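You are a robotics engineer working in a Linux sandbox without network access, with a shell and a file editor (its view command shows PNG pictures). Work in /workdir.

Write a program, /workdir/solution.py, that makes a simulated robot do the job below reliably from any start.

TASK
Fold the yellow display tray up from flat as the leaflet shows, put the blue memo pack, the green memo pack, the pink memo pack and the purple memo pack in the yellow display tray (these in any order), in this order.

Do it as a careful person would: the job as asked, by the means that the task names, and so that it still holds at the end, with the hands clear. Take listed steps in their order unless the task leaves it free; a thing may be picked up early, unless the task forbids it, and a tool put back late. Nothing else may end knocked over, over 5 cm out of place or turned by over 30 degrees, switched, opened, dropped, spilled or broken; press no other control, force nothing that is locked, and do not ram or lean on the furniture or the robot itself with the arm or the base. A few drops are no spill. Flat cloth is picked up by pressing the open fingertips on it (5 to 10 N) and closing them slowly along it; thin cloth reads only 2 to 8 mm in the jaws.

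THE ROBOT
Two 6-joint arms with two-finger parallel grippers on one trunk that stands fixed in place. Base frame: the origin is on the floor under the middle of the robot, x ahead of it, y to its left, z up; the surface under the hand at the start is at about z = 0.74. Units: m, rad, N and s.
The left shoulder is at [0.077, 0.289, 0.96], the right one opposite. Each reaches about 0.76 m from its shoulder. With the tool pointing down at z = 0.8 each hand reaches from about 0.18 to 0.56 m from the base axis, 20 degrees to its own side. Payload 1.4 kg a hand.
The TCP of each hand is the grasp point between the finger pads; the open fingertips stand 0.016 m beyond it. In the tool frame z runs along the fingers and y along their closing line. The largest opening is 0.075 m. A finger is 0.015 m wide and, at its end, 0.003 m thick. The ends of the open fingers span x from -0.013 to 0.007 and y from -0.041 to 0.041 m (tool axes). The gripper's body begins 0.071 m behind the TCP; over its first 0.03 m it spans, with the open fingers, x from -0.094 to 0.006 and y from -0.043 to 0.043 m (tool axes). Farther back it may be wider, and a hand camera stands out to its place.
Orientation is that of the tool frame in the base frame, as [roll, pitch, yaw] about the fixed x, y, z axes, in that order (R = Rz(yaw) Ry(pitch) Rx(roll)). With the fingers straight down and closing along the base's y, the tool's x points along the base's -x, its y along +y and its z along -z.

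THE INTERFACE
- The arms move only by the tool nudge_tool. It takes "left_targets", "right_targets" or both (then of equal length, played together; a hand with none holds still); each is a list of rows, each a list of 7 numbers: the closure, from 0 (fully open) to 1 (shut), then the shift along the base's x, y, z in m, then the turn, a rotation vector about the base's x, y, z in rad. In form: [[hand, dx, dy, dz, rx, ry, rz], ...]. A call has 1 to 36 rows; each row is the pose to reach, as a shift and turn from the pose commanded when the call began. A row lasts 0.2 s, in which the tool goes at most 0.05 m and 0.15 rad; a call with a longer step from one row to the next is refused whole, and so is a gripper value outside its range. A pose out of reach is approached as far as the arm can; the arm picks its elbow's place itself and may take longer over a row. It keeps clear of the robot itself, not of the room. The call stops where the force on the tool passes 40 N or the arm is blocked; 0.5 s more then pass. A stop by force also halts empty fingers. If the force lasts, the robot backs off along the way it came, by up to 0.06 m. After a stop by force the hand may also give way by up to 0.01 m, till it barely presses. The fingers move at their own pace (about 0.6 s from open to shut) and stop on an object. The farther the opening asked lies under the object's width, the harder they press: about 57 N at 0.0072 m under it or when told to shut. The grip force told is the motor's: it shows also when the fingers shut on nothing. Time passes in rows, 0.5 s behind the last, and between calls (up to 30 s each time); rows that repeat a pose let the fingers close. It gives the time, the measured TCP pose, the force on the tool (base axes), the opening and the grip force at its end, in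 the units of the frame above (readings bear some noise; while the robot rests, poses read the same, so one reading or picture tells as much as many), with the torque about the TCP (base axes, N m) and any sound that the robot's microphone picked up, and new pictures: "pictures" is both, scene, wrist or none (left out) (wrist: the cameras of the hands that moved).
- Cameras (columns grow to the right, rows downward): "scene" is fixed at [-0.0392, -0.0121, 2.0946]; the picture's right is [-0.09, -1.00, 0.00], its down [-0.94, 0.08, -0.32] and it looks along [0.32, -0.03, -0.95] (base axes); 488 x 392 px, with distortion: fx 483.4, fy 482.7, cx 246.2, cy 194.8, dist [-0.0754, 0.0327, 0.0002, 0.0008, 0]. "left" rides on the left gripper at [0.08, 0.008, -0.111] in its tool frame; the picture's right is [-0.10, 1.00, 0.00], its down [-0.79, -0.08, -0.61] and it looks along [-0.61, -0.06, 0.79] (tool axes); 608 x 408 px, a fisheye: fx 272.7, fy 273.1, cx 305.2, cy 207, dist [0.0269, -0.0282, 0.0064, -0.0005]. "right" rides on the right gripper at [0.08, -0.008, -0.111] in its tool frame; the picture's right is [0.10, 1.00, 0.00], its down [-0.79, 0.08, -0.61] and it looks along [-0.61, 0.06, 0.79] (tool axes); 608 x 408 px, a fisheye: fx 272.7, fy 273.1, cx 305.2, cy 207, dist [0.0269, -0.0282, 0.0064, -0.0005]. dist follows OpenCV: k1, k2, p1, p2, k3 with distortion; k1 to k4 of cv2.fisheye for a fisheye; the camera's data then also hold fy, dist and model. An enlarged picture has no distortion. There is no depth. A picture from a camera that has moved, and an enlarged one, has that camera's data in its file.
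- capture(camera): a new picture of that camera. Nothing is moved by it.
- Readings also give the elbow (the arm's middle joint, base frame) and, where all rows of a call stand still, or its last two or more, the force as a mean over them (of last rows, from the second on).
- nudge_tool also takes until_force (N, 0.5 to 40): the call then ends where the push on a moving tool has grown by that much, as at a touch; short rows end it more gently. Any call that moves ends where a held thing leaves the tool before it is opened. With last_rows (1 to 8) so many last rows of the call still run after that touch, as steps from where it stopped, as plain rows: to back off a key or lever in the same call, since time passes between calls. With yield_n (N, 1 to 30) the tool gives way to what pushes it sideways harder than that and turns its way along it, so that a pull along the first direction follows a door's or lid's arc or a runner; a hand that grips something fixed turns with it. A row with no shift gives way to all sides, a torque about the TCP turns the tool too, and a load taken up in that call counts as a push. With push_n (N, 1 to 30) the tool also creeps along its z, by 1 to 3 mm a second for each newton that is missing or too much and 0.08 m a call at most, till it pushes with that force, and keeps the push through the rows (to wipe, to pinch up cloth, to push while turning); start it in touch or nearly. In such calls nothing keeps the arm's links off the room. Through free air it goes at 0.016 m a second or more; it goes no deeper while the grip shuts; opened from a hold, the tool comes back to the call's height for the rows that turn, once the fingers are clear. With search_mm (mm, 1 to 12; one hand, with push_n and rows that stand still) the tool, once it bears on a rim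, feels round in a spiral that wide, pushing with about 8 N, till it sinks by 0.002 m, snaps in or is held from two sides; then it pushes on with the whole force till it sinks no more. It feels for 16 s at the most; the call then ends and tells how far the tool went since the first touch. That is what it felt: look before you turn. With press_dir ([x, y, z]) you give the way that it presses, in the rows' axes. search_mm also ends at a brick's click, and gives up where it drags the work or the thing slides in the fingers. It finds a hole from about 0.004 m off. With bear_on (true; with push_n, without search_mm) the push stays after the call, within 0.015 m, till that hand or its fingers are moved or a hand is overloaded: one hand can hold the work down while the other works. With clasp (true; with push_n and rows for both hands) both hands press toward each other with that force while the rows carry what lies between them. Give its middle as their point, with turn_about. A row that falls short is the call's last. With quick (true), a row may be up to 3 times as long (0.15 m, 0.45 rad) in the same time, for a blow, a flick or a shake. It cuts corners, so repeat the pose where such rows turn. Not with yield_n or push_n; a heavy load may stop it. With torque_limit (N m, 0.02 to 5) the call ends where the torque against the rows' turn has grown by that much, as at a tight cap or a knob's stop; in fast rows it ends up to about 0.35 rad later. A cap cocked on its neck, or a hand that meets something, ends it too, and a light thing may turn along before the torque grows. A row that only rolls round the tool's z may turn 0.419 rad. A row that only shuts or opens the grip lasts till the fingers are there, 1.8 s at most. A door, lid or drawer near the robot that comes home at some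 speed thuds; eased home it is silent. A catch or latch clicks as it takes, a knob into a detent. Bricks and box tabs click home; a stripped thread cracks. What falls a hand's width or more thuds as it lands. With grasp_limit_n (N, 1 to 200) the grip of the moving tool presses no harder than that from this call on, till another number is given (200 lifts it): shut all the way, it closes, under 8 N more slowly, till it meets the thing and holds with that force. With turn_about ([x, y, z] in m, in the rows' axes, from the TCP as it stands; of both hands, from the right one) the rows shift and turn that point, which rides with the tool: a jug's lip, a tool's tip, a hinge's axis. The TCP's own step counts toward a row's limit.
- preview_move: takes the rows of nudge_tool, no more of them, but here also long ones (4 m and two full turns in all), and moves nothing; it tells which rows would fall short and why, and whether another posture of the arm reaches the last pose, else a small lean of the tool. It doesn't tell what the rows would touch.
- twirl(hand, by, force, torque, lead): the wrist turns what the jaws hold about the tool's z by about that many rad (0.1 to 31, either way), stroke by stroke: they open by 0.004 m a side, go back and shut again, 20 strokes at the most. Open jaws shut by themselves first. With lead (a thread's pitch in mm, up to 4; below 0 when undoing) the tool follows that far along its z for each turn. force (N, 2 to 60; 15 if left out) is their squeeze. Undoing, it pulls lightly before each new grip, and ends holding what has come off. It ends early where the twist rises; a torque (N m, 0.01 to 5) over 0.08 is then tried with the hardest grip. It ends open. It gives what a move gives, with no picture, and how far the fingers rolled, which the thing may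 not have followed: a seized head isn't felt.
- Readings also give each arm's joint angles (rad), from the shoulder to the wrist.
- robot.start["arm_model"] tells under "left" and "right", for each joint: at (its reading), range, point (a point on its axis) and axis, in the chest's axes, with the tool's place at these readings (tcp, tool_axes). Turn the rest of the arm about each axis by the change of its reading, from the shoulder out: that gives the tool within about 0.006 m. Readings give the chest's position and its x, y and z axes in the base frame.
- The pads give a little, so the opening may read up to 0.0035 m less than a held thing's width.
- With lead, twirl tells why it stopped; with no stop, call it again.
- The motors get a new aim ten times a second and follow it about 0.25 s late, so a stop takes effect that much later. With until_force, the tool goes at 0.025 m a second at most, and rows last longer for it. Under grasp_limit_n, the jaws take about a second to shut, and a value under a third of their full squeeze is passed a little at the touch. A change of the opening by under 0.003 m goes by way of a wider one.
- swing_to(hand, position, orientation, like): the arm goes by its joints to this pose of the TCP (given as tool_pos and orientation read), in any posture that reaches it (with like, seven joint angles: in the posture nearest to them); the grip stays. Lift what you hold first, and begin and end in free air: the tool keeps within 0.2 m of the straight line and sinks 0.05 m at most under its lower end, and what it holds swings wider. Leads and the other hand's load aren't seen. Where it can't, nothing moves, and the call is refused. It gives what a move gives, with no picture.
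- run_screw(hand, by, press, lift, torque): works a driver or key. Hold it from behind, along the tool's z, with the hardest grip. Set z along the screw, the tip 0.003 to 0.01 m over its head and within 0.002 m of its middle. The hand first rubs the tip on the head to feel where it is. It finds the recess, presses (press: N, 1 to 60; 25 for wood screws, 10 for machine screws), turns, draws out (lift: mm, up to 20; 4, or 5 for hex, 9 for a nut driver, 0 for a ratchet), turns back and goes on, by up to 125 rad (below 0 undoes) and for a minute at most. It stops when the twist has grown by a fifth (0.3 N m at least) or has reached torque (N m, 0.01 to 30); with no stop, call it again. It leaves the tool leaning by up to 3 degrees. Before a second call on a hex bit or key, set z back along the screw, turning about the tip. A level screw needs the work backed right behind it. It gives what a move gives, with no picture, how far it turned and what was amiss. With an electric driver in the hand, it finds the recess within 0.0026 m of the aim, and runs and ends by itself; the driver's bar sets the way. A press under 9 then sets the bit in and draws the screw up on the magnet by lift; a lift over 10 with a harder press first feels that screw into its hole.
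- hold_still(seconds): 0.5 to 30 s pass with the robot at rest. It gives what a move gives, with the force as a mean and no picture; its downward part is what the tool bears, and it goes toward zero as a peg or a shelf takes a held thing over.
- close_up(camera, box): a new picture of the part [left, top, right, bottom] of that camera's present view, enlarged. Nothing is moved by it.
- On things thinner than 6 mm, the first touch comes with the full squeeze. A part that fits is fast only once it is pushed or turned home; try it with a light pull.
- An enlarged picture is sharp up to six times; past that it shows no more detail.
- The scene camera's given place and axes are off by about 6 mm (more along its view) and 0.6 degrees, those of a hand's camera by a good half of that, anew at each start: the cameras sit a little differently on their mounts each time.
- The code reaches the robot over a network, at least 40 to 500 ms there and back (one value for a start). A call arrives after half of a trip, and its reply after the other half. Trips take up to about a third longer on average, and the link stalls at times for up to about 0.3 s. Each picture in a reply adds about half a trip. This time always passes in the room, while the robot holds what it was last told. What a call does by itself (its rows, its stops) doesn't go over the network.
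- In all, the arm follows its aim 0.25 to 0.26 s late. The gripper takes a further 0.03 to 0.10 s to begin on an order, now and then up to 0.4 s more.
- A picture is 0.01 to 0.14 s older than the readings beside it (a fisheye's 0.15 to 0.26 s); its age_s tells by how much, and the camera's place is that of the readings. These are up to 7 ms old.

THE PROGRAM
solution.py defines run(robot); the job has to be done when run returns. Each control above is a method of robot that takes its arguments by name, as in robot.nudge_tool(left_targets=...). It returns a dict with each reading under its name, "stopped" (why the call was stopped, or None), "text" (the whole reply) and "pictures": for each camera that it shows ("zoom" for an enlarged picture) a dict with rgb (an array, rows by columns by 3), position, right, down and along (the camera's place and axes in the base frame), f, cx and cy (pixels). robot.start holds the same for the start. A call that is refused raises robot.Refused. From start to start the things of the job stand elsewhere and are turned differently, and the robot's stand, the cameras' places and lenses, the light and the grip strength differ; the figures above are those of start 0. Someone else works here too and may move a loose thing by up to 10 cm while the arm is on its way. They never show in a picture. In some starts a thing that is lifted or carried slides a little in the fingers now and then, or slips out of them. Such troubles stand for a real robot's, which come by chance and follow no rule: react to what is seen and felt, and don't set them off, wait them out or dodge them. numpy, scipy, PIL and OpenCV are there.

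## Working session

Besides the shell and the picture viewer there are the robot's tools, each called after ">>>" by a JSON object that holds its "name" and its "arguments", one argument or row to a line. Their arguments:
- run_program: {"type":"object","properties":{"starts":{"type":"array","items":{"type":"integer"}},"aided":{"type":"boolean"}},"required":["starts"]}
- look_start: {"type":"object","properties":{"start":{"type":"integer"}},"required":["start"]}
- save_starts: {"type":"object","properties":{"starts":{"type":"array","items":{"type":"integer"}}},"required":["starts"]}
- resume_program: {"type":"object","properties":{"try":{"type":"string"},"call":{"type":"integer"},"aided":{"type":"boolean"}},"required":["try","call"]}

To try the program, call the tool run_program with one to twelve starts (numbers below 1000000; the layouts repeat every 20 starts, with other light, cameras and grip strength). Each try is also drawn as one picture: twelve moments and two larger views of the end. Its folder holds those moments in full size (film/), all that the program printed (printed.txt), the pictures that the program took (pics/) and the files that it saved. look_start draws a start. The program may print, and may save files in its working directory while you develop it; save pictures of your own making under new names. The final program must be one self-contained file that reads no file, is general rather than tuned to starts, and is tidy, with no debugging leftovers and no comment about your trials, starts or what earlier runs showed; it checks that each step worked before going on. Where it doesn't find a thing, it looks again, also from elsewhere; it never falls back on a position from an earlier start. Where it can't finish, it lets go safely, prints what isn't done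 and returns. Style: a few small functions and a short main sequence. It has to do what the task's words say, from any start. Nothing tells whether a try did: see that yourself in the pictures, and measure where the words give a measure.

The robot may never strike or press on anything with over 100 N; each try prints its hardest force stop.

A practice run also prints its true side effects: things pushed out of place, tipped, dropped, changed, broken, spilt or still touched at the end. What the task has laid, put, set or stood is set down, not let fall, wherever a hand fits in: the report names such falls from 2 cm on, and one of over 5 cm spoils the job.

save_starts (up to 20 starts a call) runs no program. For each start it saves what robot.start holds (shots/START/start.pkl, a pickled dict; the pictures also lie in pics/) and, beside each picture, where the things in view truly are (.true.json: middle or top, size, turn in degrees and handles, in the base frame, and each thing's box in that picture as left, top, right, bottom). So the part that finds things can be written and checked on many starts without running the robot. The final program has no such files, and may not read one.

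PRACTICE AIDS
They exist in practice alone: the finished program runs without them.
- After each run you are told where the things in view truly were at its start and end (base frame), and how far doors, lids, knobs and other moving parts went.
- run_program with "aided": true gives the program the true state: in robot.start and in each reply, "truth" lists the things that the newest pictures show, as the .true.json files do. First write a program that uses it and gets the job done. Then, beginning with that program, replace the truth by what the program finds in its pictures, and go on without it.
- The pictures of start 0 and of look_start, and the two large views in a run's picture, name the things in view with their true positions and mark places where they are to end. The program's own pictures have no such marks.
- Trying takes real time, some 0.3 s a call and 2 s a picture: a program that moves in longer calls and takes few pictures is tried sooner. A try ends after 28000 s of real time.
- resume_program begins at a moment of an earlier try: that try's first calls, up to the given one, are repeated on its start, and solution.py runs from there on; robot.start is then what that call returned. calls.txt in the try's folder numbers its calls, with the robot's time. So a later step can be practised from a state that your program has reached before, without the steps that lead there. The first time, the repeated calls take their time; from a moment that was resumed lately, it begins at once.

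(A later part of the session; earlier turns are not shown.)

View /workdir/v/ends.png

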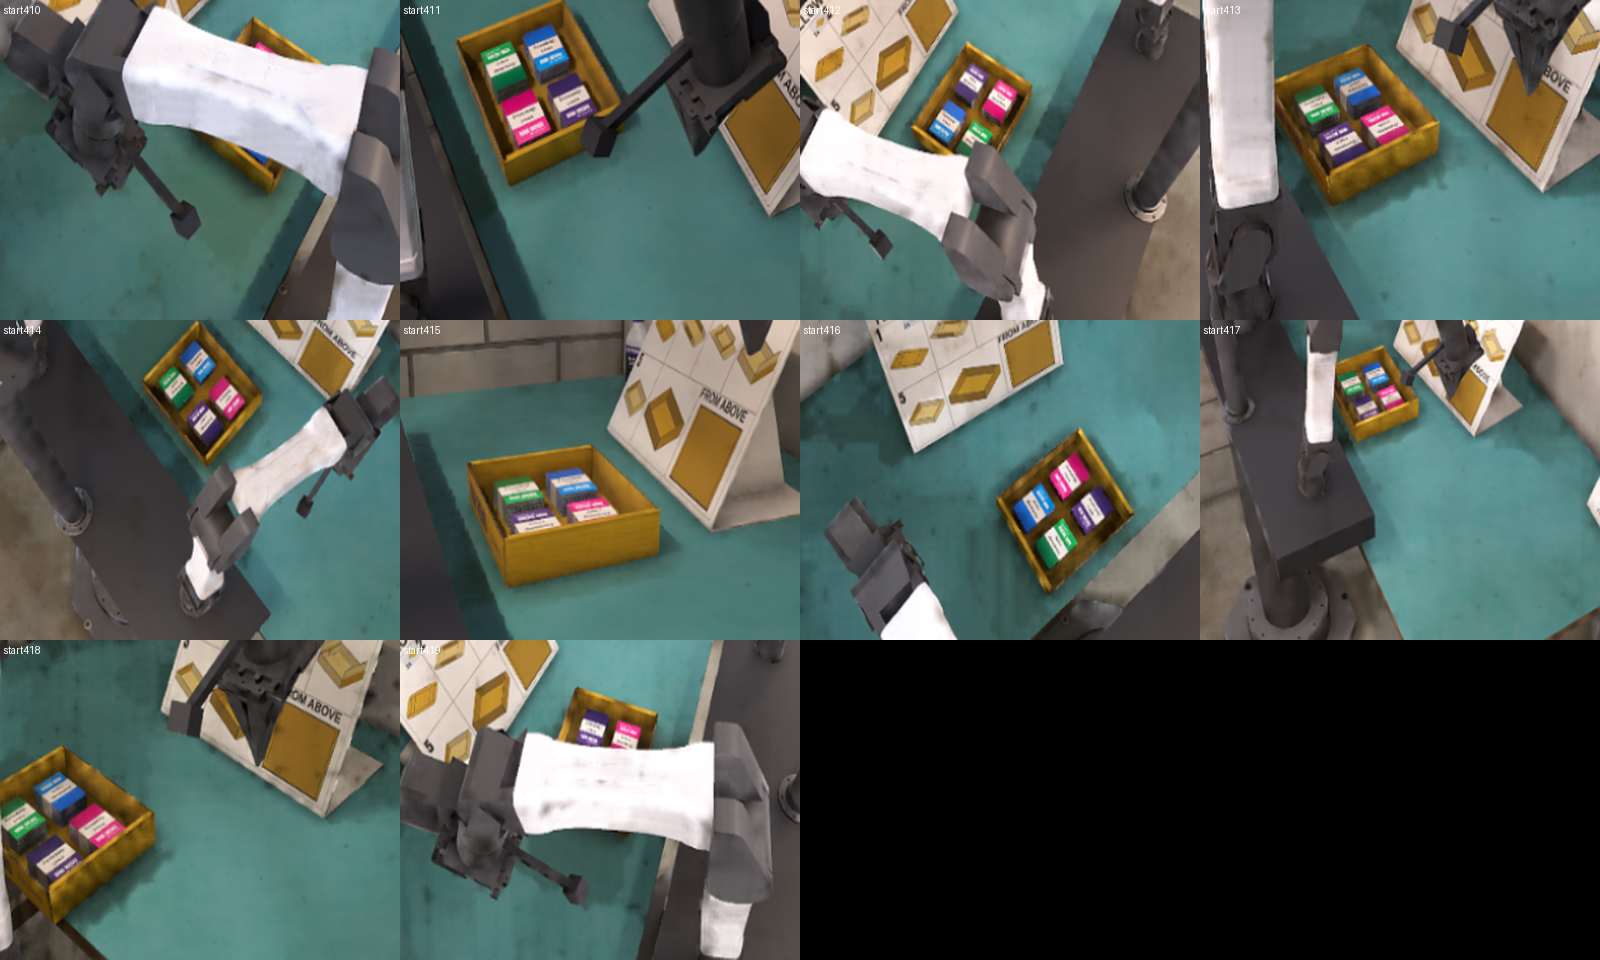

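```bash
cd /workdir && python3 -c "
import glob
from PIL import Image
W=Image.new('RGB',(1216,816))
for r,s in enumerate((410,419)):
    f=sorted(glob.glob(f'runs/081_start{s}/pics/*.png')+glob.glob(f'runs/081_start{s}/pics/*.jpg')); print(len(f),f[-8:])
    for c,n in enumerate(f[-6:-4]): W.paste(Image.open(n).convert('RGB').resize((608,408)),(608*c,408*r))
W.save('v/last.png')"
```

```text
136 ['runs/081_start410/pics/429_left.png', 'runs/081_start410/pics/434_left.png', 'runs/081_start410/pics/440_right.png', 'runs/081_start410/pics/441_left.png', 'runs/081_start410/pics/444_right.png', 'runs/081_start410/pics/445_left.png', 'runs/081_start410/pics/447_right.png', 'runs/081_start410/pics/448_left.png']
112 ['runs/081_start419/pics/382_right.png', 'runs/081_start419/pics/387_right.png', 'runs/081_start419/pics/393_right.png', 'runs/081_start419/pics/394_left.png', 'runs/081_start419/pics/396_right.png', 'runs/081_start419/pics/397_left.png', 'runs/081_start419/pics/400_right.png', 'runs/081_start419/pics/401_left.png']
```

View /workdir/v/last.png

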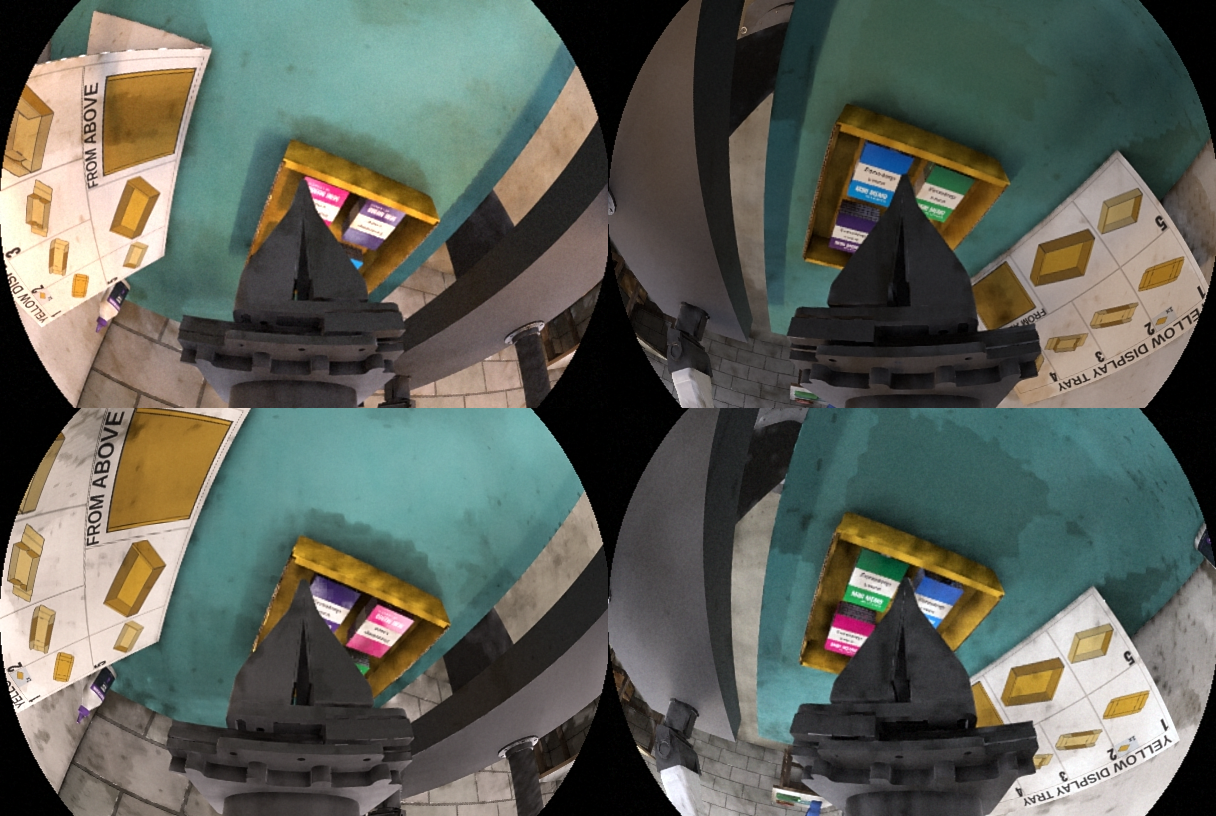

